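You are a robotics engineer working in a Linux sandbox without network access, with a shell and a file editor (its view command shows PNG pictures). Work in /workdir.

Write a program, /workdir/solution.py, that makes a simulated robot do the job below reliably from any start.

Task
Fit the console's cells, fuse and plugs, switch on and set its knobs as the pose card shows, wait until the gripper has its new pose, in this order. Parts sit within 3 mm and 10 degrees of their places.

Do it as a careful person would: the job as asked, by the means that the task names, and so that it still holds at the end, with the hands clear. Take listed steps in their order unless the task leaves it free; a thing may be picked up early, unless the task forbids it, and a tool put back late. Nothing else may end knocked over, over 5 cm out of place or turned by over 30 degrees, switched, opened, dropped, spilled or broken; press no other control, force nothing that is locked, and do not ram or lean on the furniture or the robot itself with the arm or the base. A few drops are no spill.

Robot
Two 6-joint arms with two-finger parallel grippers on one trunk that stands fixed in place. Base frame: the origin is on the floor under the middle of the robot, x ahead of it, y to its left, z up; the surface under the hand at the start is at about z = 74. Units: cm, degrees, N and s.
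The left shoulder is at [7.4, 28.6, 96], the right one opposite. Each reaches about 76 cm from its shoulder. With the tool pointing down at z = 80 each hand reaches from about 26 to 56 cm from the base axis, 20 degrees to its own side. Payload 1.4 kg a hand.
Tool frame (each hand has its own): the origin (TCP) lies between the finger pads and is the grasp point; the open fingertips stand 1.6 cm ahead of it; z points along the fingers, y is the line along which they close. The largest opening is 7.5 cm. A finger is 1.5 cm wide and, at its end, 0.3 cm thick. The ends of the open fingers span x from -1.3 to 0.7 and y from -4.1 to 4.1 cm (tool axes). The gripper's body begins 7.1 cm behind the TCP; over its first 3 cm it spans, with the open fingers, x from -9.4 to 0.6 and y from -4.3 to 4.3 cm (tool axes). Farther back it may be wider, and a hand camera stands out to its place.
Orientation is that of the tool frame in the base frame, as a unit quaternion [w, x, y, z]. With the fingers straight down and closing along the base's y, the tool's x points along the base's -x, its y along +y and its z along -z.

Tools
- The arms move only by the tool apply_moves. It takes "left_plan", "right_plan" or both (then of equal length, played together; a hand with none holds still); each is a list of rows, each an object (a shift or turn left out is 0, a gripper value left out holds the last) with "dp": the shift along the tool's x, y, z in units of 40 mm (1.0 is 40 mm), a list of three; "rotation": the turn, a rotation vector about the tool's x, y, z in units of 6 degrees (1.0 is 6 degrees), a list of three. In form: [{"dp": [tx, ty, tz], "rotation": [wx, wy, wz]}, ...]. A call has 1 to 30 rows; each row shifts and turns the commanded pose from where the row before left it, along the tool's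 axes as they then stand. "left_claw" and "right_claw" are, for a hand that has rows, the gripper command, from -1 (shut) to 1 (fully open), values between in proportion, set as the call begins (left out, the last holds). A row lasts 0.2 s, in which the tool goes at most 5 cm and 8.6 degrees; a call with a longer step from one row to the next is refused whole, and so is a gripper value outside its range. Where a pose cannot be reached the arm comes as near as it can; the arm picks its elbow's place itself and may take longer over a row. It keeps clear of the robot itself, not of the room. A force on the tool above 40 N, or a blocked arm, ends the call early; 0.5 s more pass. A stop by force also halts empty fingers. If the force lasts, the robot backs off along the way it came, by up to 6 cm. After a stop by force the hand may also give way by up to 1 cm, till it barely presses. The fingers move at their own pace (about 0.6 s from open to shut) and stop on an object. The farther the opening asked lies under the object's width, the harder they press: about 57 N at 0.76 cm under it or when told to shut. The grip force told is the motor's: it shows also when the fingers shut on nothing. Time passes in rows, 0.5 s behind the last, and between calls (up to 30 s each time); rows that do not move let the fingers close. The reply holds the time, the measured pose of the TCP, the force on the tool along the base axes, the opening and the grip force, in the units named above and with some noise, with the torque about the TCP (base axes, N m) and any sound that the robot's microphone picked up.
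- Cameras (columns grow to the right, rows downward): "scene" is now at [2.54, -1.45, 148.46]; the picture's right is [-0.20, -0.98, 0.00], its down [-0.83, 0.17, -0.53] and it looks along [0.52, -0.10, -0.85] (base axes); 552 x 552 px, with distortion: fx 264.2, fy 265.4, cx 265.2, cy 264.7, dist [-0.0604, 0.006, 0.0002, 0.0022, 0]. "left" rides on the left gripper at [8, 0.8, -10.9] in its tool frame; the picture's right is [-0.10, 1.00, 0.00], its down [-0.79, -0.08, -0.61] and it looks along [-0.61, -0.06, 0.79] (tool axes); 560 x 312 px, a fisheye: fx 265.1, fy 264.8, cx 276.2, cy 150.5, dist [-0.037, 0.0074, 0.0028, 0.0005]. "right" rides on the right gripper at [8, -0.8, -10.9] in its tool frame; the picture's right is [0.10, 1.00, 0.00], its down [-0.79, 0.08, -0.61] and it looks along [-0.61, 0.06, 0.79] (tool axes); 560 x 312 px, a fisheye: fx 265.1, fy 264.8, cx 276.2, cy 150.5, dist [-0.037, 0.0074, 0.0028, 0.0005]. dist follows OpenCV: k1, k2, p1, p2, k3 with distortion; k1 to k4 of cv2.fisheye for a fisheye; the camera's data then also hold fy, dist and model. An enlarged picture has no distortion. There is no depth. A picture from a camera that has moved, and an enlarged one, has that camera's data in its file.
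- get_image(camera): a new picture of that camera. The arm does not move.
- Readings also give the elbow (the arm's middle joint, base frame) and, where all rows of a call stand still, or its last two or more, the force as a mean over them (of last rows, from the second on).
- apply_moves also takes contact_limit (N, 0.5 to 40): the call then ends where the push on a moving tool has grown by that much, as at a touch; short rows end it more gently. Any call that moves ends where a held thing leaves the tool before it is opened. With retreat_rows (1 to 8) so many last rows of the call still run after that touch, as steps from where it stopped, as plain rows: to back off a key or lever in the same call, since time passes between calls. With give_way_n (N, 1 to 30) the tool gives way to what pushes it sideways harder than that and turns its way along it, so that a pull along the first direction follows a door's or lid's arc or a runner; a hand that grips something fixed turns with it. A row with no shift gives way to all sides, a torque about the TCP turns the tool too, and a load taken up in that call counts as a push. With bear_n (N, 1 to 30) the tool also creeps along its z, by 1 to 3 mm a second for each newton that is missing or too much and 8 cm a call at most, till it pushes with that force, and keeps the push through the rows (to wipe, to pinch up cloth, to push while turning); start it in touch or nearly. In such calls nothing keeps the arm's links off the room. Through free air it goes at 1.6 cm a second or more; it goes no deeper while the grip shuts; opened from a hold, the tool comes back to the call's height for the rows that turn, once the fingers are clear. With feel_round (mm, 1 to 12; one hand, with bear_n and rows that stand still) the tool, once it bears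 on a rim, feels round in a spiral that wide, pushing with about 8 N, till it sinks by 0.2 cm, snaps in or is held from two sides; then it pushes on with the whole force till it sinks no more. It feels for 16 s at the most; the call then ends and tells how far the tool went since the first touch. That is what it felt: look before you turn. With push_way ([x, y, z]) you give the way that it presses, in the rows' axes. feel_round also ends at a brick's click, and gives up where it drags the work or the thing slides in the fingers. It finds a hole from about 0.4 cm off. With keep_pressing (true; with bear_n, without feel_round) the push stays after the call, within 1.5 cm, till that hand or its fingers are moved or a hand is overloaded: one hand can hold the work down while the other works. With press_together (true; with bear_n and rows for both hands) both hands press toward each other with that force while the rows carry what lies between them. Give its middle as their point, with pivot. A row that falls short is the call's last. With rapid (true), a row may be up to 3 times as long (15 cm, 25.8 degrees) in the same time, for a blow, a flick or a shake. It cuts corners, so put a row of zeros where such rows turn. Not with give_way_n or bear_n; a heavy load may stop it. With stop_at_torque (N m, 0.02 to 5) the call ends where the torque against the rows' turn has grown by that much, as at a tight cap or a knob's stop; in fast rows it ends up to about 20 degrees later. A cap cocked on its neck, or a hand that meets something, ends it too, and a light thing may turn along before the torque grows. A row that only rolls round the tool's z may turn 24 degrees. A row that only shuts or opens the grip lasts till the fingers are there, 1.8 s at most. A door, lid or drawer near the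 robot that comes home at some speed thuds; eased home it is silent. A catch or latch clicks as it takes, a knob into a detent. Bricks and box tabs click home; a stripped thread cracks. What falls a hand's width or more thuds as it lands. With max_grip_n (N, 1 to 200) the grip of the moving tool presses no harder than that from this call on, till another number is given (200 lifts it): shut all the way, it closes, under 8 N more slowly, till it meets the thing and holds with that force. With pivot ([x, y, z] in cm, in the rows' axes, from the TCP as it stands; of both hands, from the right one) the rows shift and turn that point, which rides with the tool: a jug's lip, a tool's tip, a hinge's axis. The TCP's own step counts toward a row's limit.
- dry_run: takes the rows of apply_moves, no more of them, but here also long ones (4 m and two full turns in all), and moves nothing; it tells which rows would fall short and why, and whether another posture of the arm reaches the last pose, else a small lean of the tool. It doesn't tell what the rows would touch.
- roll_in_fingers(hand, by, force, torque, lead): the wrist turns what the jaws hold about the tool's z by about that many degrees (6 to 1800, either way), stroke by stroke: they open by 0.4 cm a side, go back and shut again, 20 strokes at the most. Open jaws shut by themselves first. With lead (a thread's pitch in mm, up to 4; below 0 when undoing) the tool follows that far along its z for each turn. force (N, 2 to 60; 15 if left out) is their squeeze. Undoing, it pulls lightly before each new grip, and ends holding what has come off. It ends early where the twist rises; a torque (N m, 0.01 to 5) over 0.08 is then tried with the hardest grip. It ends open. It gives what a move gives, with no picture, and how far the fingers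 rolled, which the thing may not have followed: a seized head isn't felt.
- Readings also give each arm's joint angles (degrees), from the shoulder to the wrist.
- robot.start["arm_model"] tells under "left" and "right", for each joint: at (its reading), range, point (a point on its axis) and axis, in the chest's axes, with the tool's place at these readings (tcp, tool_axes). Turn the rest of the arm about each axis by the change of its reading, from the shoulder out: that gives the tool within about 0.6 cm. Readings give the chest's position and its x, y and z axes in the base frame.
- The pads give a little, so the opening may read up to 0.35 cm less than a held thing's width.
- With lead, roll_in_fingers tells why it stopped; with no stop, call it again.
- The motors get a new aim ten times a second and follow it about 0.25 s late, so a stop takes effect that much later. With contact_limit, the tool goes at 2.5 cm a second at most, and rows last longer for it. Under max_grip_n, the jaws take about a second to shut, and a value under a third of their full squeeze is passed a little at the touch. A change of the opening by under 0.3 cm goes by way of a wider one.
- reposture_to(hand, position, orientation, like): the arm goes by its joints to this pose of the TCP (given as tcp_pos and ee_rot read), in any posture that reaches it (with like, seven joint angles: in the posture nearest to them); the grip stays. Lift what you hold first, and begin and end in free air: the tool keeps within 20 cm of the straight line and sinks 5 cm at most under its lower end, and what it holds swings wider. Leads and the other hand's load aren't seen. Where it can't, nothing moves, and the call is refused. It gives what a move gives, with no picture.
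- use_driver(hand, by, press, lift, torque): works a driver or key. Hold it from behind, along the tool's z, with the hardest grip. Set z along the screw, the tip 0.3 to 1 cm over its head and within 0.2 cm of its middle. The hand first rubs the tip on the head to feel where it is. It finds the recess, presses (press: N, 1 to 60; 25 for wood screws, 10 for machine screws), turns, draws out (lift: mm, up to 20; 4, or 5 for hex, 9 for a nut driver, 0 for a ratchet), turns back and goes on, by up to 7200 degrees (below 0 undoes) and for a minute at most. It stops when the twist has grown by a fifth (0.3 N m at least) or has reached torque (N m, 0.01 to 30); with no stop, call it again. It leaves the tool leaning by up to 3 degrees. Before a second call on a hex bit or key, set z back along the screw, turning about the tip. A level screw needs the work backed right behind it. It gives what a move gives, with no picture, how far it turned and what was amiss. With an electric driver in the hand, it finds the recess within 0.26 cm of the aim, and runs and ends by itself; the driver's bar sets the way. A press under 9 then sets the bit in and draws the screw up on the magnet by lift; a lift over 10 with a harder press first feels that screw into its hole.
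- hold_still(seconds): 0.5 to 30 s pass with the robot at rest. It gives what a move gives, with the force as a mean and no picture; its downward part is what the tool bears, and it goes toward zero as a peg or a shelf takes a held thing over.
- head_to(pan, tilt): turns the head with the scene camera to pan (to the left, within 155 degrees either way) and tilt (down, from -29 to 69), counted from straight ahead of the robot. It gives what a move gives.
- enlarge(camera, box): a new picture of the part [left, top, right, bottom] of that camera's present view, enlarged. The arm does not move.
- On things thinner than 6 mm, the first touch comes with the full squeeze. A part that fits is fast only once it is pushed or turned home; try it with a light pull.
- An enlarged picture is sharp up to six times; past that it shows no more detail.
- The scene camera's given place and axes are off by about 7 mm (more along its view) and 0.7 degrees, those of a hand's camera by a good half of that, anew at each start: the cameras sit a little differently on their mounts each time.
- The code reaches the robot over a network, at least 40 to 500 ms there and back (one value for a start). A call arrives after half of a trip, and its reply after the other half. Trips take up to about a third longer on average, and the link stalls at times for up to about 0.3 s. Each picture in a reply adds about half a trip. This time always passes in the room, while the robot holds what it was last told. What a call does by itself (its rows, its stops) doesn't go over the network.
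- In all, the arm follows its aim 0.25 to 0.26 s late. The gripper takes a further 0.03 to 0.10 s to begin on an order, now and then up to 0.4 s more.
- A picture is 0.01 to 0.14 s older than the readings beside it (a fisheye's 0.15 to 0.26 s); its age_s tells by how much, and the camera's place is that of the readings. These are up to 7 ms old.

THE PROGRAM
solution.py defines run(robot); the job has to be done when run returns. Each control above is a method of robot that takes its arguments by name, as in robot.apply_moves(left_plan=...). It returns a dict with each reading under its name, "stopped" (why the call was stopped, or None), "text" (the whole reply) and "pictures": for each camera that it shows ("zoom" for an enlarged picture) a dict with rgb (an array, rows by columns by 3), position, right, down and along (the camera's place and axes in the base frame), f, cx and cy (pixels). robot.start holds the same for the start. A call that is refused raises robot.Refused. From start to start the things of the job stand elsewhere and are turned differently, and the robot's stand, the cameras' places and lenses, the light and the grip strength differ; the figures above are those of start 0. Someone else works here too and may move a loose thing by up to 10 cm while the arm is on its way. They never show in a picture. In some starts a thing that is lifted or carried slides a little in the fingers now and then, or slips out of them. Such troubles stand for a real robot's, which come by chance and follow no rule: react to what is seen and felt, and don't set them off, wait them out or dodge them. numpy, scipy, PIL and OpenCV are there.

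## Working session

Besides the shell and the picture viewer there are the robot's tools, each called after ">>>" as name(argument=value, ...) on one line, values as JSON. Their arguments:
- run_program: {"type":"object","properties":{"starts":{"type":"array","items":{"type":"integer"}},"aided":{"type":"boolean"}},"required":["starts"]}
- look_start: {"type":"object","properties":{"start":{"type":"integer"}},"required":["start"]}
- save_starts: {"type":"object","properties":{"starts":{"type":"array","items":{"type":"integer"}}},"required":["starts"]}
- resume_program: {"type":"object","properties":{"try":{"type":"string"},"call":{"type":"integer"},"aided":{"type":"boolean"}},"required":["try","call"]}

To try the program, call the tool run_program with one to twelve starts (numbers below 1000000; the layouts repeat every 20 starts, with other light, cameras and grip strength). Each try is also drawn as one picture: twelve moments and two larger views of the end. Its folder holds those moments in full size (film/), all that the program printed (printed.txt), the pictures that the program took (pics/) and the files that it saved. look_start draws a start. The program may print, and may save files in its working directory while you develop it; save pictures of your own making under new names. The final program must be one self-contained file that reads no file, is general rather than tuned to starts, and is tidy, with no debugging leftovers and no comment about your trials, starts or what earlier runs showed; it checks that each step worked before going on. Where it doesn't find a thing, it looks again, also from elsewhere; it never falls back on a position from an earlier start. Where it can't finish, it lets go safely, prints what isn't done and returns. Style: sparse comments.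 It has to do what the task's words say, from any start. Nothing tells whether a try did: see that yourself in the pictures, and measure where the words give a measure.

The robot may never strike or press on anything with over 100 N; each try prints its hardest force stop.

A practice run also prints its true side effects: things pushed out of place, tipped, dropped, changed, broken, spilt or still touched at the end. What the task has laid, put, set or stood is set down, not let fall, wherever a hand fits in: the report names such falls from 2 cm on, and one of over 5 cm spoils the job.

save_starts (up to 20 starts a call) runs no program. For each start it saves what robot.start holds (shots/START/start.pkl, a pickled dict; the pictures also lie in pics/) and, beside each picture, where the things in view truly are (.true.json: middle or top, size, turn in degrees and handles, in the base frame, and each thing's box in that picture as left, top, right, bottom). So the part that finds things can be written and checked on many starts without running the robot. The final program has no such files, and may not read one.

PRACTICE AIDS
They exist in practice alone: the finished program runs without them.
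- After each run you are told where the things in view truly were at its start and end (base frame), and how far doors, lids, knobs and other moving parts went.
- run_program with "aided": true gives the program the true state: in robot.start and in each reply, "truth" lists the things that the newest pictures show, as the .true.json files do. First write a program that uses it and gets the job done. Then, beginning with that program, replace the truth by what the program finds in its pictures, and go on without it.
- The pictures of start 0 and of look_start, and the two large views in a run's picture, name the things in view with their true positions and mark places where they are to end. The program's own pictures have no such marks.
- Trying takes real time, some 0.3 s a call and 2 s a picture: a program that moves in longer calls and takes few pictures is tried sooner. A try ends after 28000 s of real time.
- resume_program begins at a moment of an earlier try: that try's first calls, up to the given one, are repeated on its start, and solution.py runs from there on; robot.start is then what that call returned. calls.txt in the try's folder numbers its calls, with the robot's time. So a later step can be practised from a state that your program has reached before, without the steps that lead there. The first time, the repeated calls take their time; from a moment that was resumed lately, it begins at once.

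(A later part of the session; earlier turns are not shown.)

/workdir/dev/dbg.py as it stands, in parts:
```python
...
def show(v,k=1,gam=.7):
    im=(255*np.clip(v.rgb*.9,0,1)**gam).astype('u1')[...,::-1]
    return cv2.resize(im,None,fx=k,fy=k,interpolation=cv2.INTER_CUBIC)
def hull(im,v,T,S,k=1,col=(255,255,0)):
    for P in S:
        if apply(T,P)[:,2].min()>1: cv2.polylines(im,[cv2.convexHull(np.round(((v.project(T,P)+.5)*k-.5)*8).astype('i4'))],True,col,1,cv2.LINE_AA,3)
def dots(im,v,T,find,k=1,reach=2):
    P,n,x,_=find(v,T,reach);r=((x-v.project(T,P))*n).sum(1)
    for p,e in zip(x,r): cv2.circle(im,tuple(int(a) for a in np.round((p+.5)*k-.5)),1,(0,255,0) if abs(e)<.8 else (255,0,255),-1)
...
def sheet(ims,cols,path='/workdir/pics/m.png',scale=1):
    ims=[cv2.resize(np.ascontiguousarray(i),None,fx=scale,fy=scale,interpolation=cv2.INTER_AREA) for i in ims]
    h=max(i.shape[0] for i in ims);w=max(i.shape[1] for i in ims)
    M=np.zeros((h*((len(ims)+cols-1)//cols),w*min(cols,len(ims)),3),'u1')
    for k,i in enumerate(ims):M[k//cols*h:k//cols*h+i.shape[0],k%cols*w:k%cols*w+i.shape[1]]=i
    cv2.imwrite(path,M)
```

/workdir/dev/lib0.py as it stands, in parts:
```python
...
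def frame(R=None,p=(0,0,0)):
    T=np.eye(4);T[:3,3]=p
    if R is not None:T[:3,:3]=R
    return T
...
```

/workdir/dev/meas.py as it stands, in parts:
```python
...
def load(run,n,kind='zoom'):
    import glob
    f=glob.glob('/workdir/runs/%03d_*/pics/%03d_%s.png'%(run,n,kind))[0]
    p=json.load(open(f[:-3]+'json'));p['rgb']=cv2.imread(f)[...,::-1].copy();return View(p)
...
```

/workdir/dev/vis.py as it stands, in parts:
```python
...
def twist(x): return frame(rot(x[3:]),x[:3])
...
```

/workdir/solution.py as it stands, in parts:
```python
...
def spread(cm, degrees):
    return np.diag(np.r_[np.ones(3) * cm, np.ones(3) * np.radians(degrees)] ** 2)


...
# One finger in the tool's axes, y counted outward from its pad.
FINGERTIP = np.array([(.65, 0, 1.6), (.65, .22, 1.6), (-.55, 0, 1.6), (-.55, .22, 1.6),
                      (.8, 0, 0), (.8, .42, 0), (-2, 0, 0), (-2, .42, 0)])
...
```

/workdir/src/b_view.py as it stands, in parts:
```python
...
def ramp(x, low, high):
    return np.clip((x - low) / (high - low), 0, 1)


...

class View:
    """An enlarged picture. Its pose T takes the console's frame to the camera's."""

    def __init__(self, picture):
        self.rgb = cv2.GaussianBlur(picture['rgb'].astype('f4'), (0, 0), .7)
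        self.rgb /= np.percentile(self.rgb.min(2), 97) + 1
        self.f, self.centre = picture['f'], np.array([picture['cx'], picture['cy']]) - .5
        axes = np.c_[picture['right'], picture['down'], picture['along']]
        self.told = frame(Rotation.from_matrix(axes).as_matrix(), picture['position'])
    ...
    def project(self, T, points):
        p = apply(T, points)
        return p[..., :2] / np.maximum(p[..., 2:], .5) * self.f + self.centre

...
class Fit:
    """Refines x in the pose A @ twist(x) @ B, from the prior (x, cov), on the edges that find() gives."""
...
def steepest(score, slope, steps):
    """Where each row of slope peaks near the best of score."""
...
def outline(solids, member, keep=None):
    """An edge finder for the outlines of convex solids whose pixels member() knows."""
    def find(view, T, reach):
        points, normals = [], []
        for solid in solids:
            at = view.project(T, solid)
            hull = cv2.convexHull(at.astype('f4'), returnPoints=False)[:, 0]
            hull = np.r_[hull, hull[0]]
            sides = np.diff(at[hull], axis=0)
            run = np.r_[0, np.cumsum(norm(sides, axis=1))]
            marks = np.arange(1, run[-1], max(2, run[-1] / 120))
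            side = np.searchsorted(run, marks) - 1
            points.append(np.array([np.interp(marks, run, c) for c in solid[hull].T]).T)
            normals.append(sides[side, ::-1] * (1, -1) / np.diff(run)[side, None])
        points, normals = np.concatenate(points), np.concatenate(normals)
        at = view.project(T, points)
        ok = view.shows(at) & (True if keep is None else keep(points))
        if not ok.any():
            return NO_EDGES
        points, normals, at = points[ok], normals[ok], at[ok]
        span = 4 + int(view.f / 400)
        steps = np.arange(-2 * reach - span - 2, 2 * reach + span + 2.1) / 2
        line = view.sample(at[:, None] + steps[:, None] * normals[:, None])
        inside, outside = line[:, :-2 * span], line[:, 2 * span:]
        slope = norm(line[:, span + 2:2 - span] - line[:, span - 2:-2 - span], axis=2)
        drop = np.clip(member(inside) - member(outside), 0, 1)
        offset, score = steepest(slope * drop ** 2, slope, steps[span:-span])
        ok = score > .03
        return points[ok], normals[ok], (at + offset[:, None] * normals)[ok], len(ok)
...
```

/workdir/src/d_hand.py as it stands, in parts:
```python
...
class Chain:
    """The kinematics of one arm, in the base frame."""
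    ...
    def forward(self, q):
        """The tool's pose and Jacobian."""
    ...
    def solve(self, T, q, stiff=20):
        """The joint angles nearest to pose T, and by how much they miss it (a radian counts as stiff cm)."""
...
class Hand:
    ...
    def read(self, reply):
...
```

>>> run_program(starts=[5])

```text
start 5: the program ran to its end; ended at 285 s after 213 calls; force stops 0; side effects: none; picture: runs/012_start5/film.png
truly, at the start (base frame, cm): console cell middle [39.3, -26.6, 76.0], turned -135.0 degrees; console cell middle [36.1, -23.4, 76.0], turned 45.0 degrees; console cell middle [32.9, -20.2, 76.0], turned -135.0 degrees; console cell middle [29.8, -17.0, 76.0], turned -135.0 degrees; console fuse middle [60.1, 10.6, 75.9], turned -135.0 degrees; red servo plug middle [53.1, -17.3, 76.4], turned -135.0 degrees; yellow servo plug middle [47.2, -23.3, 76.4], turned -135.0 degrees; green servo plug middle [56.1, -14.4, 76.4], turned -135.0 degrees; blue servo plug middle [50.1, -20.3, 76.4], turned -135.0 degrees; trainer arm middle [77.9, 5.5, 77.9], turned 45.0 degrees; claw dial middle [41.9, -8.4, 79.4], turned to 54.0 degrees (shut 0.0, open 270.0); console switch middle [38.0, -12.1, 78.7], turned to -12.0 degrees (shut -12.0, open 12.0); roll dial middle [46.2, -4.2, 79.4], turned to 135.0 degrees (shut 0.0, open 270.0); lift dial middle [50.4, 0.1, 79.4], turned to 0.0 degrees (shut 0.0, open 270.0); servo console middle [49.1, -6.0, 77.3], turned -135.0 degrees; pan dial middle [54.7, 4.3, 79.4], turned to 54.0 degrees (shut 0.0, open 270.0)
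truly, at the end (base frame, cm): console cell middle [39.3, -26.6, 76.0], turned -135.0 degrees; console cell middle [36.1, -23.4, 76.0], turned 45.0 degrees; console cell middle [32.9, -20.2, 76.0], turned -135.0 degrees; console cell middle [29.8, -17.0, 76.0], turned -135.0 degrees; console fuse middle [60.1, 10.6, 75.9], turned -135.0 degrees; red servo plug middle [53.1, -17.3, 76.4], turned -135.0 degrees; yellow servo plug middle [47.2, -23.3, 76.4], turned -135.0 degrees; green servo plug middle [56.1, -14.4, 76.4], turned -135.0 degrees; blue servo plug middle [50.1, -20.3, 76.4], turned -135.0 degrees; trainer arm middle [77.9, 5.5, 77.9], turned 45.0 degrees; claw dial middle [41.9, -8.4, 79.4], turned to 54.0 degrees (shut 0.0, open 270.0); servo console middle [49.1, -6.0, 77.3], turned -135.0 degrees; roll dial middle [46.2, -4.2, 79.4], turned to 135.0 degrees (shut 0.0, open 270.0); console switch middle [38.0, -12.1, 78.7], turned to -12.0 degrees (shut -12.0, open 12.0); lift dial middle [50.4, 0.1, 79.4], turned to 0.0 degrees (shut 0.0, open 270.0); lift servo lead middle [60.8, -17.7, 75.4]
truly, parts that move: claw dial turns from 0 (shut) to 270 (open) degrees: 54 at the start, 54 to 54 on the way, 54 at the end; console switch turns from -12 (shut) to 12 (open) degrees: -12 at the start, -12 to -12 on the way, -12 at the end; roll dial turns from 0 (shut) to 270 (open) degrees: 135 at the start, 135 to 135 on the way, 135 at the end; lift dial turns from 0 (shut) to 270 (open) degrees: 0 at the start, 0 to 0 on the way, 0 at the end; pan dial turns from 0 (shut) to 270 (open) degrees: 54 at the start, 54 to 54 on the way, 54 at the end
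19]
   [0.02 0.43 0.7 ] [-0.28  0.67 -0.24] dq [-0.68 -0.34 -1.11  0.92 -0.57 -0.43] innov [ 0.02 -0.   -0.03] then [ 0.03 -0.05 -1.03]
   [0.11 0.39 0.68] [-0.12  0.4  -0.15] dq [-0.5  -0.28 -0.85  1.07 -0.19 -0.45] innov [-0.04  0.07  0.08] then [-0.21  0.1  -0.74]
std [0.11 0.06 0.19] mean [0.15 0.42 0.64] dq std [0.1  0.32 0.39 0.22 0.13 0.18] mean [-0.65 -0.49 -0.6   0.79 -0.4  -0.65] then [-0.08 -0.02 -0.99] [0.11 0.06 0.14] [ 0.    0.    2.26 -2.35  0.    0.  ]
(5, 4, 4.5) 4 8 1
   [0.25 0.46 0.38] [-0.38  0.06  0.01] dq [-0.75 -0.15 -0.74  0.94 -0.35 -0.72] innov [ 0.02 -0.01 -0.06] then [-0.08 -0.04 -0.77]
   [0.22 0.44 0.59] [-0.16  0.33  0.06] dq [-0.68 -0.48 -0.47  0.73 -0.24 -0.84] innov [ 0.02 -0.06  0.02] then [ 0.02 -0.03 -0.93]
   [0.11 0.4  0.84] [-0.41  0.47  0.02] dq [-0.65 -0.3  -1.45  1.43 -0.58 -0.71] innov [ 0.02 -0.02 -0.01] then [ 0.08 -0.05 -1.27]
   [0.09 0.5  0.79] [-0.28  0.66 -0.02] dq [-0.75 -0.5  -0.95  0.96 -0.56 -0.8 ] innov [0.02 0.02 0.  ] then [-0.02 -0.01 -1.08]
   [0.09 0.53 0.85] [-0.3   0.46 -0.02] dq [-0.77 -0.29 -1.49  1.41 -0.39 -0.77] innov [-0.   -0.02  0.  ] then [-0.02 -0.04 -1.1 ]
   [0.16 0.45 0.66] [-0.29  0.39  0.12] dq [-0.66 -0.24 -1.13  1.17 -0.45 -0.85] innov [ 0.03  0.   -0.01] then [-0.05  0.01 -0.85]
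std [0.06 0.04 0.17] mean [0.15 0.47 0.69] dq std [0.05 0.13 0.36 0.26 0.12 0.06] mean [-0.71 -0.33 -1.04  1.11 -0.43 -0.78] then [-0.01 -0.02 -1.  ] [0.05 0.02 0.17] [ 0.    0.    2.27 -2.29  0.    0.  ]
(5, 4, 4.5) 3 2 0
   [0.11 0.46 0.82] [-0.03  0.31  0.06] dq [-0.6  -0.34 -1.25  1.24 -0.06 -0.61] innov [-0.   -0.02  0.03] then [-0.03 -0.01 -0.95]
   [0.27 0.64 0.32] [-0.26 -0.06 -0.28] dq [-0.89  0.31 -1.4   1.25 -0.23 -0.68] innov [ 0.02 -0.02 -0.03] then [-0.07 -0.1  -0.79]
   [0.01 0.61 1.28] [-0.02  0.84 -0.2 ] dq [-0.77 -0.47 -2.03  1.85 -0.31 -0.7 ] innov [-0.01  0.03  0.05] then [ 0.14 -0.07 -1.52]
   [0.03 0.73 1.05] [-0.01  0.65 -0.14] dq [-0.9  -0.12 -2.22  1.72 -0.2  -0.72] innov [ 0.04 -0.02  0.03] then [ 0.08 -0.22 -1.17]
   [-0.06  0.52  0.91] [0.05 0.68 0.06] dq [-0.81 -0.15 -1.94  1.5  -0.24 -0.8 ] innov [-0.06 -0.13 -0.01] then [ 0.08 -0.16 -1.07]
   [0.03 0.63 1.07] [-0.01  0.6  -0.26] dq [-0.72 -0.24 -1.97  1.7  -0.2  -0.51] innov [-0.    0.07  0.04] then [-0.02 -0.07 -1.26]
std [0.1  0.09 0.3 ] mean [0.07 0.6  0.91] dq std [0.1  0.24 0.35 0.23 0.07 0.09] mean [-0.78 -0.17 -1.8   1.54 -0.21 -0.67] then [ 0.03 -0.1  -1.13] [0.07 0.07 0.23] [ 0.    0.    2.26 -2.34  0.    0.  ]
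```

```bash
cd /workdir; cat runs/012_start5/printed.txt | head -60
```

```text
cand [49.5 -6.5 78. ] -135.0
cand [60. 15. 78.] 50.00000000000001
cand [39.  0. 78.] -130.0
cand [71.  22.5 78. ] 50.00000000000001
left (170, 0.9239130434782609) [ 0.52  0.87 -0.34  0.05  0.05 -0.08]
left 7.5 (62, 0.8732394366197183) [ 0.18 -0.31 -0.58 -0.01  0.   -0.01]
left 3.5 (33, 0.8461538461538461) [ 0.13 -0.22 -0.44 -0.01  0.   -0.01]
left 0.0 (33, 0.825) [ 0.14 -0.19 -0.44 -0.01  0.   -0.01]
right (108, 0.9908256880733946) [-0.32 -0.76  0.56 -0.    0.01  0.01]
right 7.5 (67, 1.0) [ 0.39 -0.3  -0.46 -0.   -0.01  0.  ]
right 3.5 (39, 0.8863636363636364) [ 0.35 -0.24 -0.47 -0.   -0.01  0.  ]
right 0.0 (52, 0.8666666666666667) [ 0.34 -0.23 -0.41 -0.   -0.01 -0.  ]
(-11, 4.6, 4.5) 3 5 0
   [-0.06  0.6   1.27] [ 0.41  0.89 -0.12] dq [-0.36 -0.94 -0.56  0.6  -0.22 -0.25] innov [0.08 0.32 0.06] then [ 0.05 -0.05 -1.34]
   [-0.02  0.34  0.79] [0.19 0.56 0.24] dq [-0.33 -0.44 -0.78  0.77 -0.24 -0.32] innov [0.02 0.07 0.03] then [-0.02  0.   -0.87]
   [-0.05  0.32  0.6 ] [0.39 0.69 0.12] dq [-0.35 -0.77  0.33 -0.28 -0.27 -0.39] innov [-0.01  0.03 -0.08] then [-0.1  -0.04 -0.53]
   [-0.08  0.17  1.1 ] [0.33 0.68 0.37] dq [-0.25 -0.72 -0.85  0.95 -0.21 -0.42] innov [ 0.03 -0.03 -0.01] then [ 0.12 -0.04 -1.28]
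   [-0.07  0.4   1.02] [0.28 1.01 0.12] dq [-0.47 -1.06  0.19 -0.11 -0.44 -0.45] innov [-0.05 -0.14  0.01] then [-0.01 -0.08 -0.87]
   [0.06 0.45 1.11] [0.55 0.71 0.02] dq [-0.39 -1.11  0.1   0.34  0.06 -0.45] innov [-0.01  0.06  0.13] then [-0.24 -0.03 -0.8 ]
std [0.05 0.13 0.22] mean [-0.04  0.38  0.98] dq std [0.06 0.23 0.48 0.45 0.15 0.07] mean [-0.36 -0.84 -0.26  0.38 -0.22 -0.38] then [-0.03 -0.04 -0.95] [0.11 0.02 0.28] [ 0.    0.    2.38 -2.62  0.    0.  ]
(-11, 4.6, 4.5) 3 10 0
   [-0.03  0.5   1.01] [0.15 1.   0.15] dq [-0.51 -0.95 -0.26  0.3  -0.59 -0.48] innov [ 0.03  0.05 -0.09] then [ 0.09 -0.08 -1.21]
   [-0.08  0.46  1.17] [0.43 1.1  0.18] dq [-0.45 -1.07 -0.13  0.08 -0.33 -0.46] innov [ 0.02 -0.03 -0.01] then [ 0.08 -0.07 -1.11]
   [0.1  0.39 0.51] [0.01 0.48 0.01] dq [-0.46 -0.66  0.3  -0.01 -0.47 -0.37] innov [-0.01  0.03  0.01] then [ 0.03 -0.05 -0.79]
   [0.05 0.45 0.88] [0.39 0.8  0.05] dq [-0.42 -1.16  0.54 -0.23 -0.16 -0.38] innov [0.02 0.06 0.01] then [ 0.   -0.09 -1.02]
   [-0.    0.48  0.99] [0.28 1.01 0.11] dq [-0.51 -1.11  0.28 -0.12 -0.39 -0.43] innov [ 0.   -0.02 -0.  ] then [ 0.02 -0.05 -0.94]
   [-0.07  0.41  0.91] [0.34 1.   0.21] dq [-0.41 -1.03  0.27 -0.18 -0.43 -0.5 ] innov [-0.02  0.01 -0.01] then [ 0.07 -0.06 -0.9 ]
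std [0.06 0.04 0.2 ] mean [-0.01  0.45  0.91] dq std [0.04 0.16 0.28 0.18 0.13 0.05] mean [-0.46 -1.    0.17 -0.03 -0.39 -0.44] then [ 0.05 -0.07 -0.99] [0.03 0.02 0.14] [ 0.    0.    2.43 -2.78  0.    0.  ]
(-11, 4.6, 4.5) 4 5 0
   [0.13 0.43 1.02] [0.36 0.86 0.14] dq [-0.46 -1.53  1.   -0.39 -0.33 -0.57] innov [ 0.04  0.03 -0.  ] then [-0.12 -0.01 -0.88]
   [0.09 0.59 1.11] [0.5  0.61 0.34] dq [-0.61 -0.87 -0.63  0.96 -0.38 -0.85] innov [-0.  0. -0.] then [-0.01 -0.07 -1.3 ]
   [0.12 0.53 1.12] [0.09 0.87 0.32] dq [-0.71 -1.13 -0.04  0.54 -0.89 -0.72] innov [-0.02 -0.03  0.03] then [-0.05 -0.08 -1.51]
   [0.16 0.53 0.86] [0.02 0.72 0.12] dq [-0.61 -1.18  0.56  0.02 -0.6  -0.49] innov [-0.02  0.02 -0.  ] then [-0.16 -0.03 -1.  ]
   [-0.02  0.54  1.15] [0.27 1.12 0.28] dq [-0.6  -1.11 -0.06  0.1  -0.69 -0.62] innov [ 0.03  0.02 -0.03] then [-0.01 -0.06 -1.1 ]
   [0.01 0.56 0.75] [0.18 0.56 0.38] dq [-0.59 -0.28 -0.48  0.25 -0.58 -0.76] innov [0.03 0.04 0.2 ] then [ 0.05 -0.1  -0.75]
std [0.07 0.05 0.15] mean [0.08 0.53 1.  ] dq std [0.07 0.38 0.57 0.42 0.19 0.12] mean [-0.6  -1.02  0.06  0.25 -0.58 -0.67] then [-0.05 -0.06 -1.09] [0.07 0.03 0.25] [ 0.   0.   2.4 -2.7  0.   0. ]
(-11, 4.6, 4.5) 4 8 1
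   [0.01 0.34 0.68] [0.18 0.72 0.3 ] dq [-0.42 -0.94  0.1   0.27 -0.49 -0.59] innov [-0.04 -0.02 -0.19] then [-0.1   0.01 -0.75]
   [-0.06  0.5   0.9 ] [0.14 0.88 0.16] dq [-0.53 -0.71 -0.36  0.33 -0.44 -0.47] innov [0.01 0.04 0.  ] then [-0.02 -0.05 -0.82]
   [0.03 0.55 1.  ] [0.4  1.   0.27] dq [-0.57 -1.    0.04  0.11 -0.49 -0.77] innov [0.03 0.04 0.01] then [-0.08 -0.11 -0.9 ]
   [0.04 0.32 0.97] [0.2  0.63 0.66] dq [-0.42 -0.79 -0.43  0.78 -0.56 -0.91] innov [-0.01 -0.01  0.06] then [ 0.15 -0.09 -1.6 ]
   [0.07 0.48 0.73] [0.14 0.66 0.24] dq [-0.54 -0.82  0.08  0.11 -0.54 -0.47] innov [ 0.02  0.03 -0.05] then [-0.1   0.01 -0.9 ]
   [-0.07  0.49  0.82] [0.43 0.71 0.25] dq [-0.44 -0.37 -0.84  0.55 -0.3  -0.66] innov [0.01 0.01 0.03] then [ 0.15 -0.07 -0.94]
std [0.05 0.08 0.12] mean [0.   0.45 0.85] dq std [0.06 0.2  0.34 0.24 0.09 0.16] mean [-0.49 -0.77 -0.24  0.36 -0.47 -0.65] then [-0.   -0.05 -0.98] [0.11 0.05 0.28] [ 0.    0.    2.37 -2.58  0.    0.  ]
(-11, 4.6, 4.5) 3 2 0
   [-0.17  0.51  1.23] [0.45 0.97 0.19] dq [-0.45 -0.54 -1.41  1.01 -0.2  -0.57] innov [-0.   -0.    0.01] then [ 0.14 -0.08 -1.25]
   [0.04 0.62 0.94] [0.34 0.9  0.16] dq [-0.62 -0.92  0.17  0.04 -0.52 -0.77] innov [-0.04  0.06  0.13] then [ 0.08 -0.14 -1.34]
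   [0.2  0.37 0.94] [0.26 0.61 0.26] dq [-0.49 -1.36  0.48  0.29 -0.36 -0.53] innov [ 0.03 -0.05 -0.09] then [ 0.   -0.05 -1.28]
   [0.16 0.43 1.16] [0.32 0.69 0.18] dq [-0.42 -1.45  0.32  0.36 -0.23 -0.54] innov [ 0.04  0.02 -0.07] then [-0.01 -0.01 -1.35]
   [-0.13  0.39  1.21] [0.32 0.87 0.35] dq [-0.42 -0.59 -1.11  0.94 -0.39 -0.62] innov [-0.02 -0.04  0.08] then [ 0.04 -0.03 -1.11]
   [0.09 0.68 0.85] [0.32 0.99 0.13] dq [-0.7  -1.14  0.51 -0.27 -0.52 -0.64] innov [-0.    0.03 -0.05] then [-0.03 -0.06 -0.89]
std [0.14 0.11 0.15] mean [0.03 0.5  1.06] dq std [0.11 0.35 0.78 0.46 0.12 0.08] mean [-0.52 -1.   -0.17  0.4  -0.37 -0.61] then [ 0.04 -0.06 -1.2 ] [0.06 0.04 0.16] [ 0.    0.    2.44 -2.8   0.    0.  ]
(5, 4, 4.5) 3 5 0
   [0.04 0.42 0.92] [-0.1   1.12 -0.06] dq [-0.44 -1.28  0.3   0.01 -0.47 -0.51] innov [0.06 0.18 0.07] then [ 0.05 -0.   -1.14]
   [0.19 0.32 0.4 ] [-0.29  0.64 -0.1 ] dq [-0.53 -0.81  0.56 -0.16 -0.48 -0.48] innov [0.06 0.06 0.02] then [ 0.    0.02 -0.77]
   [0.05 0.3  0.62] [-0.16  0.81  0.03] dq [-0.51 -0.79 -0.12  0.25 -0.35 -0.58] innov [ 0.   -0.07 -0.03] then [ 0.16 -0.12 -1.19]
   [0.01 0.44 0.87] [-0.12  1.    0.01] dq [-0.58 -0.88 -0.4   0.51 -0.4  -0.7 ] innov [-0.03  0.02  0.03] then [-0.02  0.   -1.  ]
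   [0.02 0.17 0.78] [-0.35  0.63  0.13] dq [-0.39 -0.62 -0.65  0.75 -0.55 -0.63] innov [ 0.04 -0.04  0.03] then [-0.01  0.02 -0.97]
   [0.28 0.48 0.62] [-0.31  0.25  0.08] dq [-0.69 -0.54 -0.47  0.93 -0.3  -0.89] innov [ 0.01  0.01 -0.01] then [-0.17 -0.02 -0.96]
std [0.1  0.1  0.18] mean [0.1  0.35 0.7 ] dq std [0.1  0.23 0.43 0.39 0.08 0.14] mean [-0.52 -0.82 -0.13  0.38 -0.43 -0.63] then [ 0.   -0.02 -1.  ] [0.09 0.05 0.14] [ 0.    0.    2.26 -2.31  0.    0.  ]
```

```bash
cd /workdir
cat > dev/t.py <<'E'
from dbg import *
from scipy.optimize import least_squares
L=[]
for r in('011_start4','012_start5'):
    L+=[(r,)+e[1:] for e in pickle.load(open('/workdir/runs/%s/log.pkl'%r,'rb')) if e[0]=='finger']
def shape(p): return np.array([(p[0],0,1.6),(p[0],p[1],1.6),(p[2],0,1.6),(p[3],0,0),(p[3],p[4],0),(p[5],0,0)])
def member(rgb): return ramp(rgb.max(-1),.7,.35)
p=np.array([.65,.22,-.55,.8,.42,-2.]);p0=p.copy()
keys=sorted({e[:2] for e in L});X={k:np.zeros(6) for k in keys};VW=[View(e[3]) for e in L]
def two(S,w): return [(S+(0,w/2,0))*(1,s,1) for s in(1,-1)]
def finder(p,w): return outline(two(shape(p),w),member,lambda P:(P[:,2]>.1)&((w>1)|(np.abs(P[:,1])>.1)))
for it in range(4):
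    obs=[]
    for e,v in zip(L,VW):
        if e[2]>7:
            f=Fit(v,finder(p,e[2]),e[4],np.eye(4),spread(.3,.3),(24,12,6,3,2));X[e[:2]]=f.x
            print(e[:3],f.hits,round(f.share,2),f.x[:3],np.degrees(f.x[3:]),np.sqrt(np.diag(f.cov))[:3])
        P,n,x,_=finder(p,e[2])(v,e[4]@twist(X[e[:2]]),3);obs.append(x)
    def res(z):
        r=[]
        for e,v,x in zip(L,VW,obs):
            T=e[4]@twist(z[6+6*keys.index(e[:2]):][:6]);H=[cv2.convexHull(v.project(T,S).astype('f4')) for S in two(shape(z[:6]),e[2])]
            r+=[max(cv2.pointPolygonTest(h,(float(a),float(b)),True) for h in H) for a,b in x]
        return np.r_[r,(z[:6]-p0)/[.01,1,1,1,1,1],z[6:]/np.tile([.3]*3+[.005]*3,len(keys))*.3]
    z=np.r_[p,np.concatenate([X[k] for k in keys])]
    s=least_squares(lambda d:res(z+d-1),np.ones_like(z),diff_step=1e-3,loss='soft_l1',f_scale=.5);z=z+s.x-1;p=z[:6];print(p,np.median(np.abs(res(z))))
ims=[]
for e,v in list(zip(L,VW))[:12]:
    T=e[4]@twist(z[6+6*keys.index(e[:2]):][:6]);im=show(v,4);dots(im,v,T,finder(p,e[2]),4);hull(im,v,T,two(shape(p),e[2]),4)
    c=(v.project(T,[.6,e[2]/2,1])*4).astype(int);ims.append(im[c[1]-150:c[1]+200,c[0]-175:c[0]+175])
sheet(ims,4)
E
cd dev; python3 t.py
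```

```text
('011_start4', 'left', 7.5) 132 0.96 [ 0.   -0.09  0.22] [ 0.15 -0.08 -0.01] [0.01 0.01 0.01]
('011_start4', 'right', 7.5) 119 0.83 [ 0.59  0.12 -0.27] [ 0.01 -0.04 -0.12] [0.01 0.01 0.01]
('012_start5', 'left', 7.5) 134 0.96 [0.29 0.29 0.07] [ 0.19 -0.03 -0.24] [0.01 0.01 0.01]
('012_start5', 'right', 7.5) 86 0.6 [ 0.46 -0.06 -0.55] [-0.11  0.01  0.11] [0.01 0.01 0.01]
[ 0.65  0.26 -0.46  0.91  0.36 -1.85] 0.2141908930973702
('011_start4', 'left', 7.5) 130 1.0 [-0.06 -0.09  0.27] [ 0.16  0.13 -0.05] [0.01 0.01 0.01]
('011_start4', 'right', 7.5) 116 0.84 [ 0.54  0.12 -0.24] [-0.    0.14 -0.1 ] [0.01 0.01 0.01]
('012_start5', 'left', 7.5) 130 0.98 [0.23 0.29 0.12] [ 0.2   0.21 -0.31] [0.01 0.01 0.01]
('012_start5', 'right', 7.5) 84 0.6 [ 0.41 -0.05 -0.53] [-0.12  0.13  0.14] [0.01 0.01 0.01]
[ 0.65  0.26 -0.46  0.92  0.35 -1.86] 0.20693889954792022
('011_start4', 'left', 7.5) 130 0.99 [-0.05 -0.09  0.26] [ 0.18  0.06 -0.03] [0.01 0.01 0.01]
('011_start4', 'right', 7.5) 117 0.85 [ 0.54  0.12 -0.24] [-0.    0.08 -0.1 ] [0.01 0.01 0.01]
('012_start5', 'left', 7.5) 131 0.98 [0.23 0.29 0.11] [ 0.2   0.17 -0.28] [0.01 0.01 0.01]
('012_start5', 'right', 7.5) 87 0.62 [ 0.42 -0.05 -0.53] [-0.13  0.1   0.13] [0.01 0.01 0.01]
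[ 0.65  0.26 -0.46  0.93  0.35 -1.85] 0.20989108353265032
('011_start4', 'left', 7.5) 129 0.99 [-0.05 -0.09  0.26] [ 0.18  0.09 -0.04] [0.01 0.01 0.01]
('011_start4', 'right', 7.5) 118 0.86 [ 0.54  0.12 -0.24] [-0.01  0.1  -0.09] [0.01 0.01 0.01]
('012_start5', 'left', 7.5) 130 0.98 [0.23 0.29 0.11] [ 0.22  0.17 -0.29] [0.01 0.01 0.01]
('012_start5', 'right', 7.5) 85 0.61 [ 0.41 -0.05 -0.53] [-0.13  0.11  0.13] [0.01 0.01 0.01]
[ 0.65  0.27 -0.46  0.93  0.35 -1.85] 0.20715940449195858
```

View /workdir/pics/m.png

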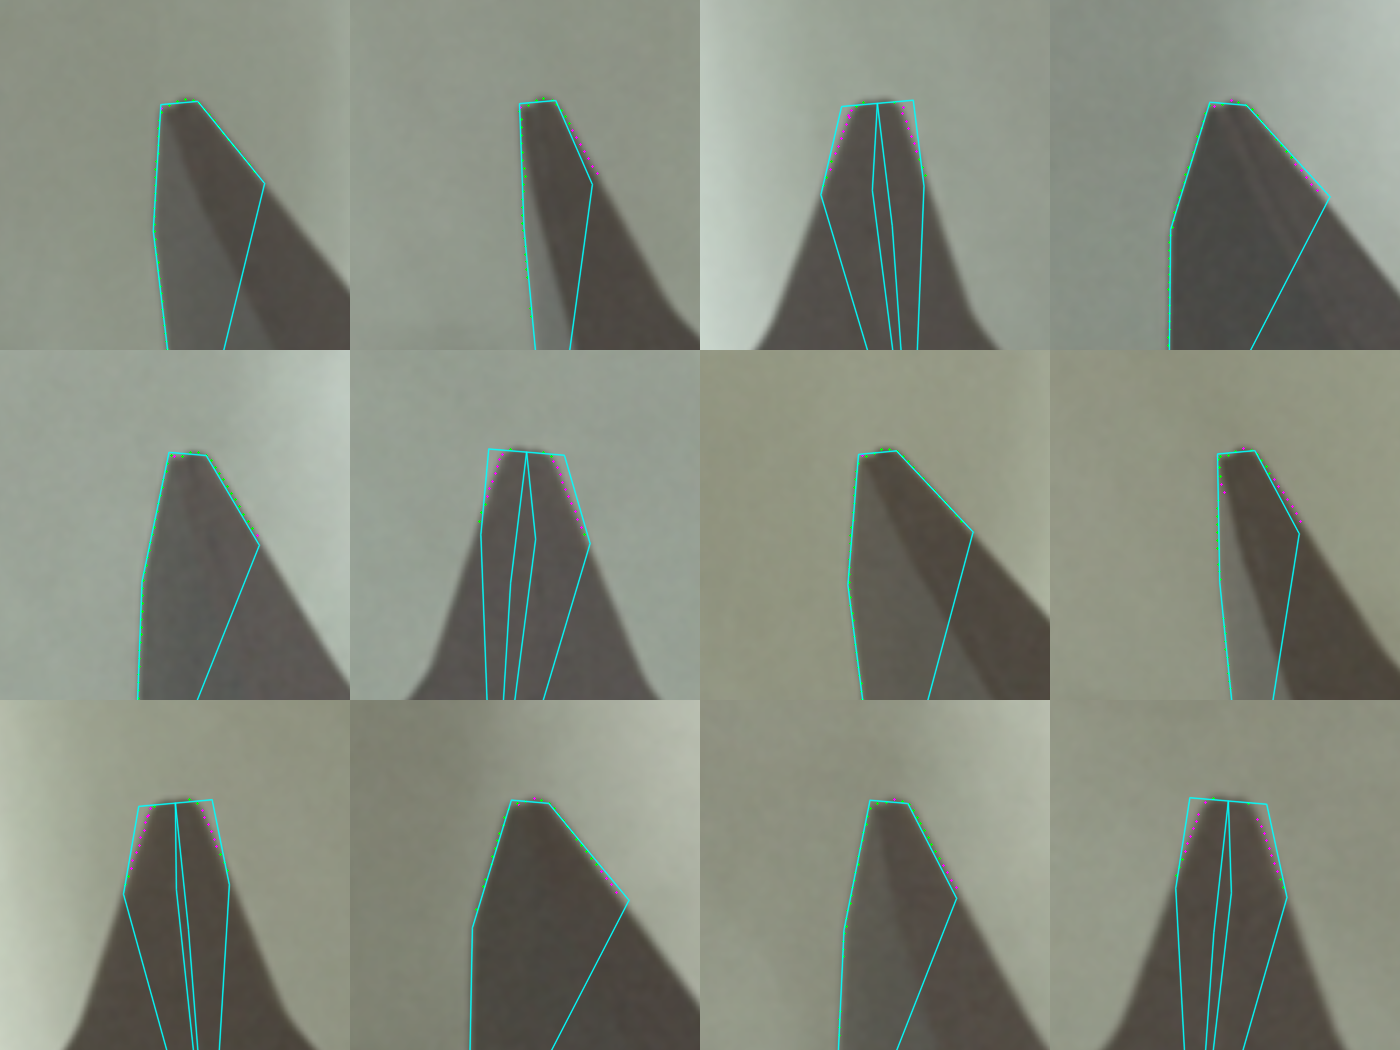

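```bash
cd /workdir; cat >> dev/t.py <<'E'
ims=[]
for e,v in list(zip(L,VW)):
    if e[2]<7: continue
    T=e[4]@twist(z[6+6*keys.index(e[:2]):][:6]);im=show(v,2,1);dots(im,v,T,finder(p,e[2]),2)
    ims.append(im[400:800])
sheet(ims,1)
E
cd dev; python3 t.py >/dev/null
```

```text
(no output)
```

View /workdir/pics/m.png

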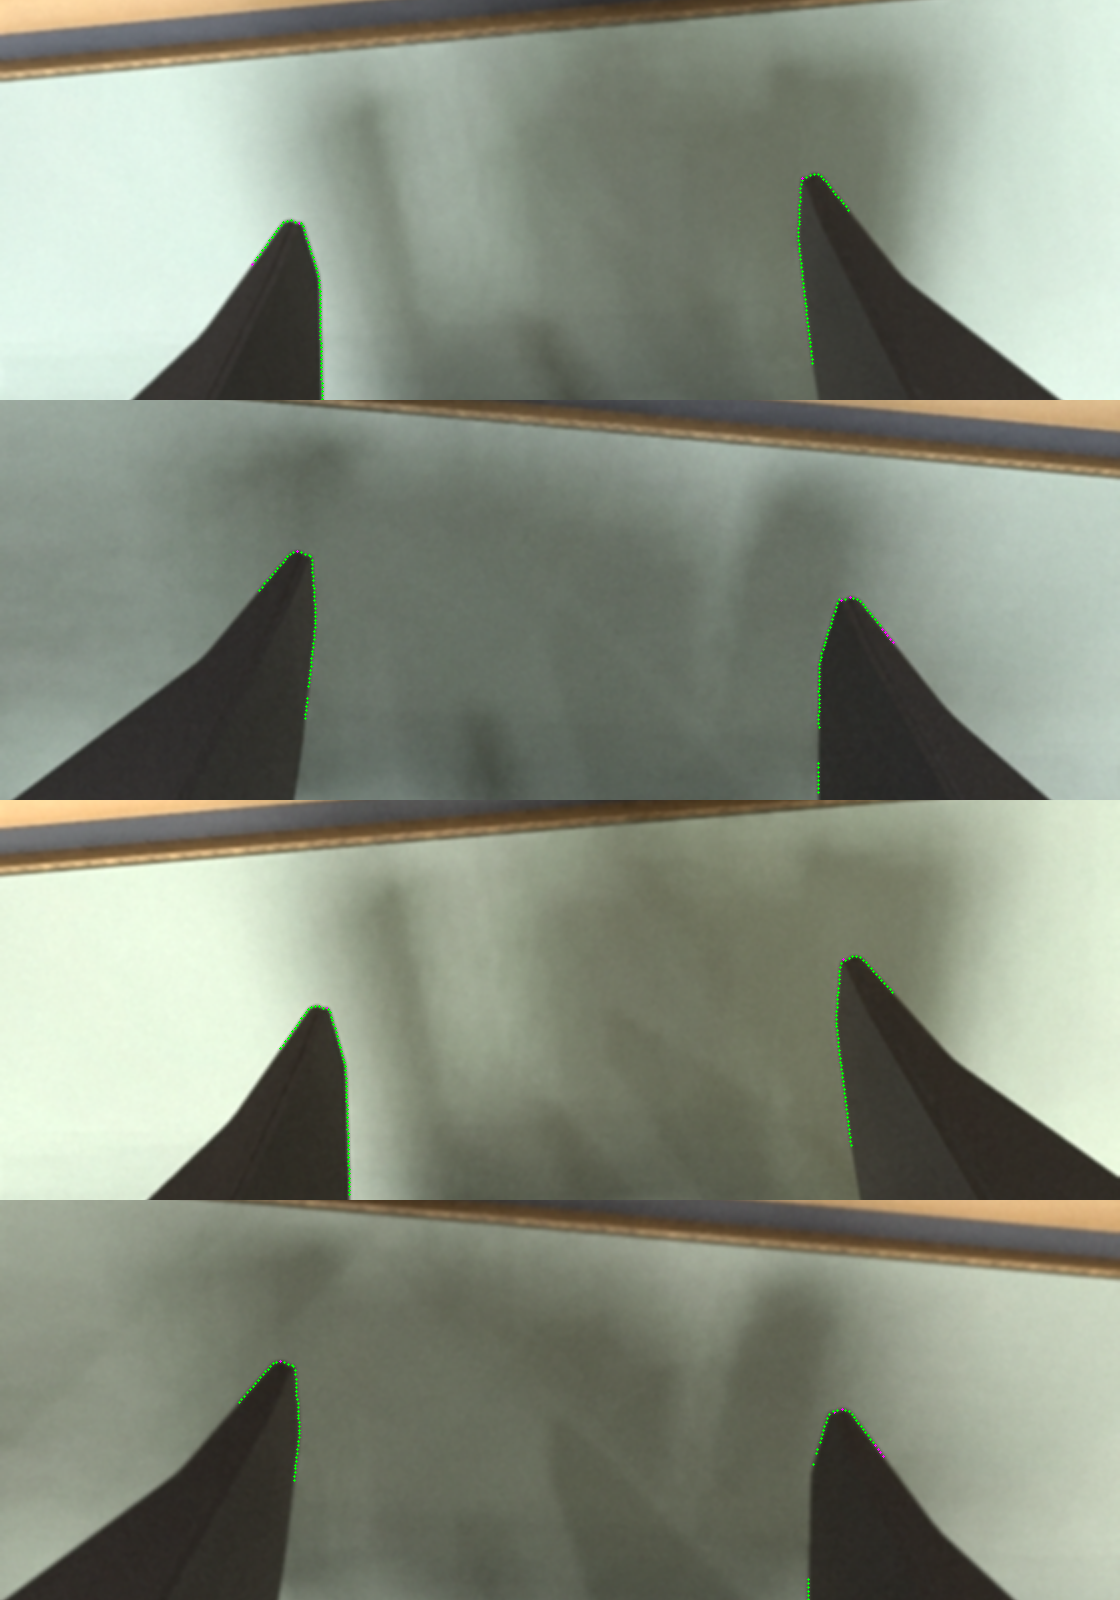

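```bash
cd /workdir; python3 - <<'E'
s=open('src/b_view.py').read()
s=s.replace("""        offset, score = steepest(slope * drop ** 2, slope, steps[span:-span])
        ok = score > .03""","""        offset, score = steepest(slope * drop ** 2 / (inside + outside + .05).mean(2), slope, steps[span:-span])
        ok = score > .04""")
s=s.replace("""class View:""","""def darkness(rgb):
    return -2 * np.log(rgb.max(-1) + .02)


class View:""")
open('src/b_view.py','w').write(s)
s=open('dev/t.py').read()
s=s[:s.index("ims=[]")]
s=s.replace("if e[0]=='finger']","if e[0]=='finger' and e[2]>1]").replace("def member(rgb): return ramp(rgb.max(-1),.7,.35)","member=darkness")
s=s.replace("def shape(p): return np.array([(p[0],0,1.6),(p[0],p[1],1.6),(p[2],0,1.6),(p[3],0,0),(p[3],p[4],0),(p[5],0,0)])","def shape(p): return np.array([(.65,p[0],1.6),(.65,p[1],1.6),(p[2],p[0],1.6),(p[3],p[4],0),(p[5],p[0],0)])")
s=s.replace("p=np.array([.65,.22,-.55,.8,.42,-2.])","p=np.array([0,.26,-.5,.8,.42,-1.9])").replace("[.01,1,1,1,1,1]","[1,1,1,1,1,1]").replace("print(p,","print(p.round(3).tolist(),")
open('dev/t.py','w').write(s)
E
cd dev; python3 t.py | tail -10
```

```text
('011_start4', 'left', 7.5) 139 1.0 [-0.07 -0.1   0.28] [-0.06  0.03 -0.1 ] [0.01 0.01 0.01]
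('011_start4', 'right', 7.5) 145 0.99 [ 0.53  0.13 -0.22] [ 0.19  0.04 -0.11] [0.01 0.01 0.01]
('012_start5', 'left', 7.5) 141 0.99 [0.22 0.29 0.14] [ 0.12  0.08 -0.31] [0.01 0.01 0.01]
('012_start5', 'right', 7.5) 148 0.99 [ 0.4  -0.05 -0.51] [-0.11  0.1   0.04] [0.01 0.01 0.01]
[0.008, 0.287, -0.452, 0.693, 0.541, -1.877] 0.08856797583952972
('011_start4', 'left', 7.5) 139 1.0 [-0.07 -0.1   0.28] [-0.06  0.02 -0.1 ] [0.01 0.01 0.01]
('011_start4', 'right', 7.5) 145 0.99 [ 0.53  0.13 -0.22] [ 0.2   0.03 -0.1 ] [0.01 0.01 0.01]
('012_start5', 'left', 7.5) 141 0.99 [0.22 0.29 0.14] [ 0.12  0.07 -0.31] [0.01 0.01 0.01]
('012_start5', 'right', 7.5) 148 0.99 [ 0.4  -0.05 -0.51] [-0.11  0.09  0.04] [0.01 0.01 0.01]
[0.008, 0.287, -0.453, 0.693, 0.541, -1.878] 0.09044113418940919
```

```bash
cd /workdir; python3 - <<'E'
s=open('src/a_base.py').read()
a=s.index("FINGERTIP =");b=s.index("PALM =")
s=s[:a]+'''FINGERTIP = np.array([(.65, .01, 1.6), (.65, .29, 1.6), (-.45, .01, 1.6), (.69, .54, 0), (-1.88, .01, 0)])
FINGER = np.r_[FINGERTIP, [(1.1, 0, -5.5), (1.1, 2.6, -5.5), (-6, 0, -4), (-6, 2.6, -4)]]
'''+s[b:]
open('src/a_base.py','w').write(s)
E
cat > dev/t.py <<'E'
from dbg import *
D=pickle.load(open('/workdir/runs/006_start0/log.pkl','rb'))
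for h in('right','left'):
    ch=Chain(D['model'][h],np.array([0,0,96.]));A=[];B=[]
    for e in D['log']:
        if e['cam']==h and e['tag']=='wide':
            r=e[h];w,*x=r[h+'_ee_rot'];T=frame(Rotation.from_quat([*x,w]).as_matrix(),r[h+'_tcp_pos'])
            q=ch.solve(T,e['cmd'][h])[0];J=ch.forward(q)[1]
            F=np.r_[np.array(r.get(h+'_mean force',r[h+'_force']))/100,r[h+'_torque']]
            A.append(q-e['cmd'][h]);B.append(J.T@F)
    A=np.array(A);B=np.array(B)
    print(h,[(round(np.polyfit(A[:,j],B[:,j],1)[0],1),round(np.corrcoef(A[:,j],B[:,j])[0,1],2)) for j in range(6)],B.std(0))
E
cd dev; python3 t.py; ls ../runs/011_start4/pics | head; python3 - <<'E'
import pickle
st=pickle.load(open('/workdir/shots/0/start.pkl','rb'));print(st.keys());print({k:v for k,v in st['pictures']['scene'].items() if k!='rgb'})
E
```

```text
right [(np.float64(11.3), np.float64(0.43)), (np.float64(-12.6), np.float64(-0.6)), (np.float64(40.6), np.float64(0.74)), (np.float64(-6.3), np.float64(-0.09)), (np.float64(5.0), np.float64(0.55)), (np.float64(0.1), np.float64(0.01))] [0.12 0.31 0.62 0.51 0.05 0.06]
left [(np.float64(10.1), np.float64(0.38)), (np.float64(-16.6), np.float64(-0.73)), (np.float64(27.7), np.float64(0.56)), (np.float64(-37.5), np.float64(-0.54)), (np.float64(0.5), np.float64(0.07)), (np.float64(1.2), np.float64(0.24))] [0.12 0.37 0.62 0.56 0.04 0.04]
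000_left.json
000_left.png
000_right.json
000_right.png
000_scene.json
000_scene.png
005_zoom.json
005_zoom.png
008_zoom.json
008_zoom.png
dict_keys(['stopped', 'text', 'time', 'left_tcp_pos', 'left_ee_rot', 'left_force', 'left_torque', 'left_grip_width', 'left_grasp_force', 'left_joint angles', 'left_elbow', 'right_tcp_pos', 'right_ee_rot', 'right_force', 'right_torque', 'right_grip_width', 'right_grasp_force', 'right_joint angles', 'right_elbow', 'chest position', 'chest axes', 'head pan, tilt', 'pictures', 'arm_model'])
{'position': array([  2.54,  -1.45, 148.46]), 'right': array([-0.1983, -0.9801,  0.    ]), 'down': array([-0.8339,  0.1687, -0.5255]), 'along': array([ 0.5151, -0.1042, -0.8508]), 'f': 264.2, 'cx': 265.2, 'cy': 264.7, 'fy': 265.4, 'dist': array([-0.0604,  0.006 ,  0.0002,  0.0022,  0.    ]), 'model': 'radial', 'age_s': 0.037}
```

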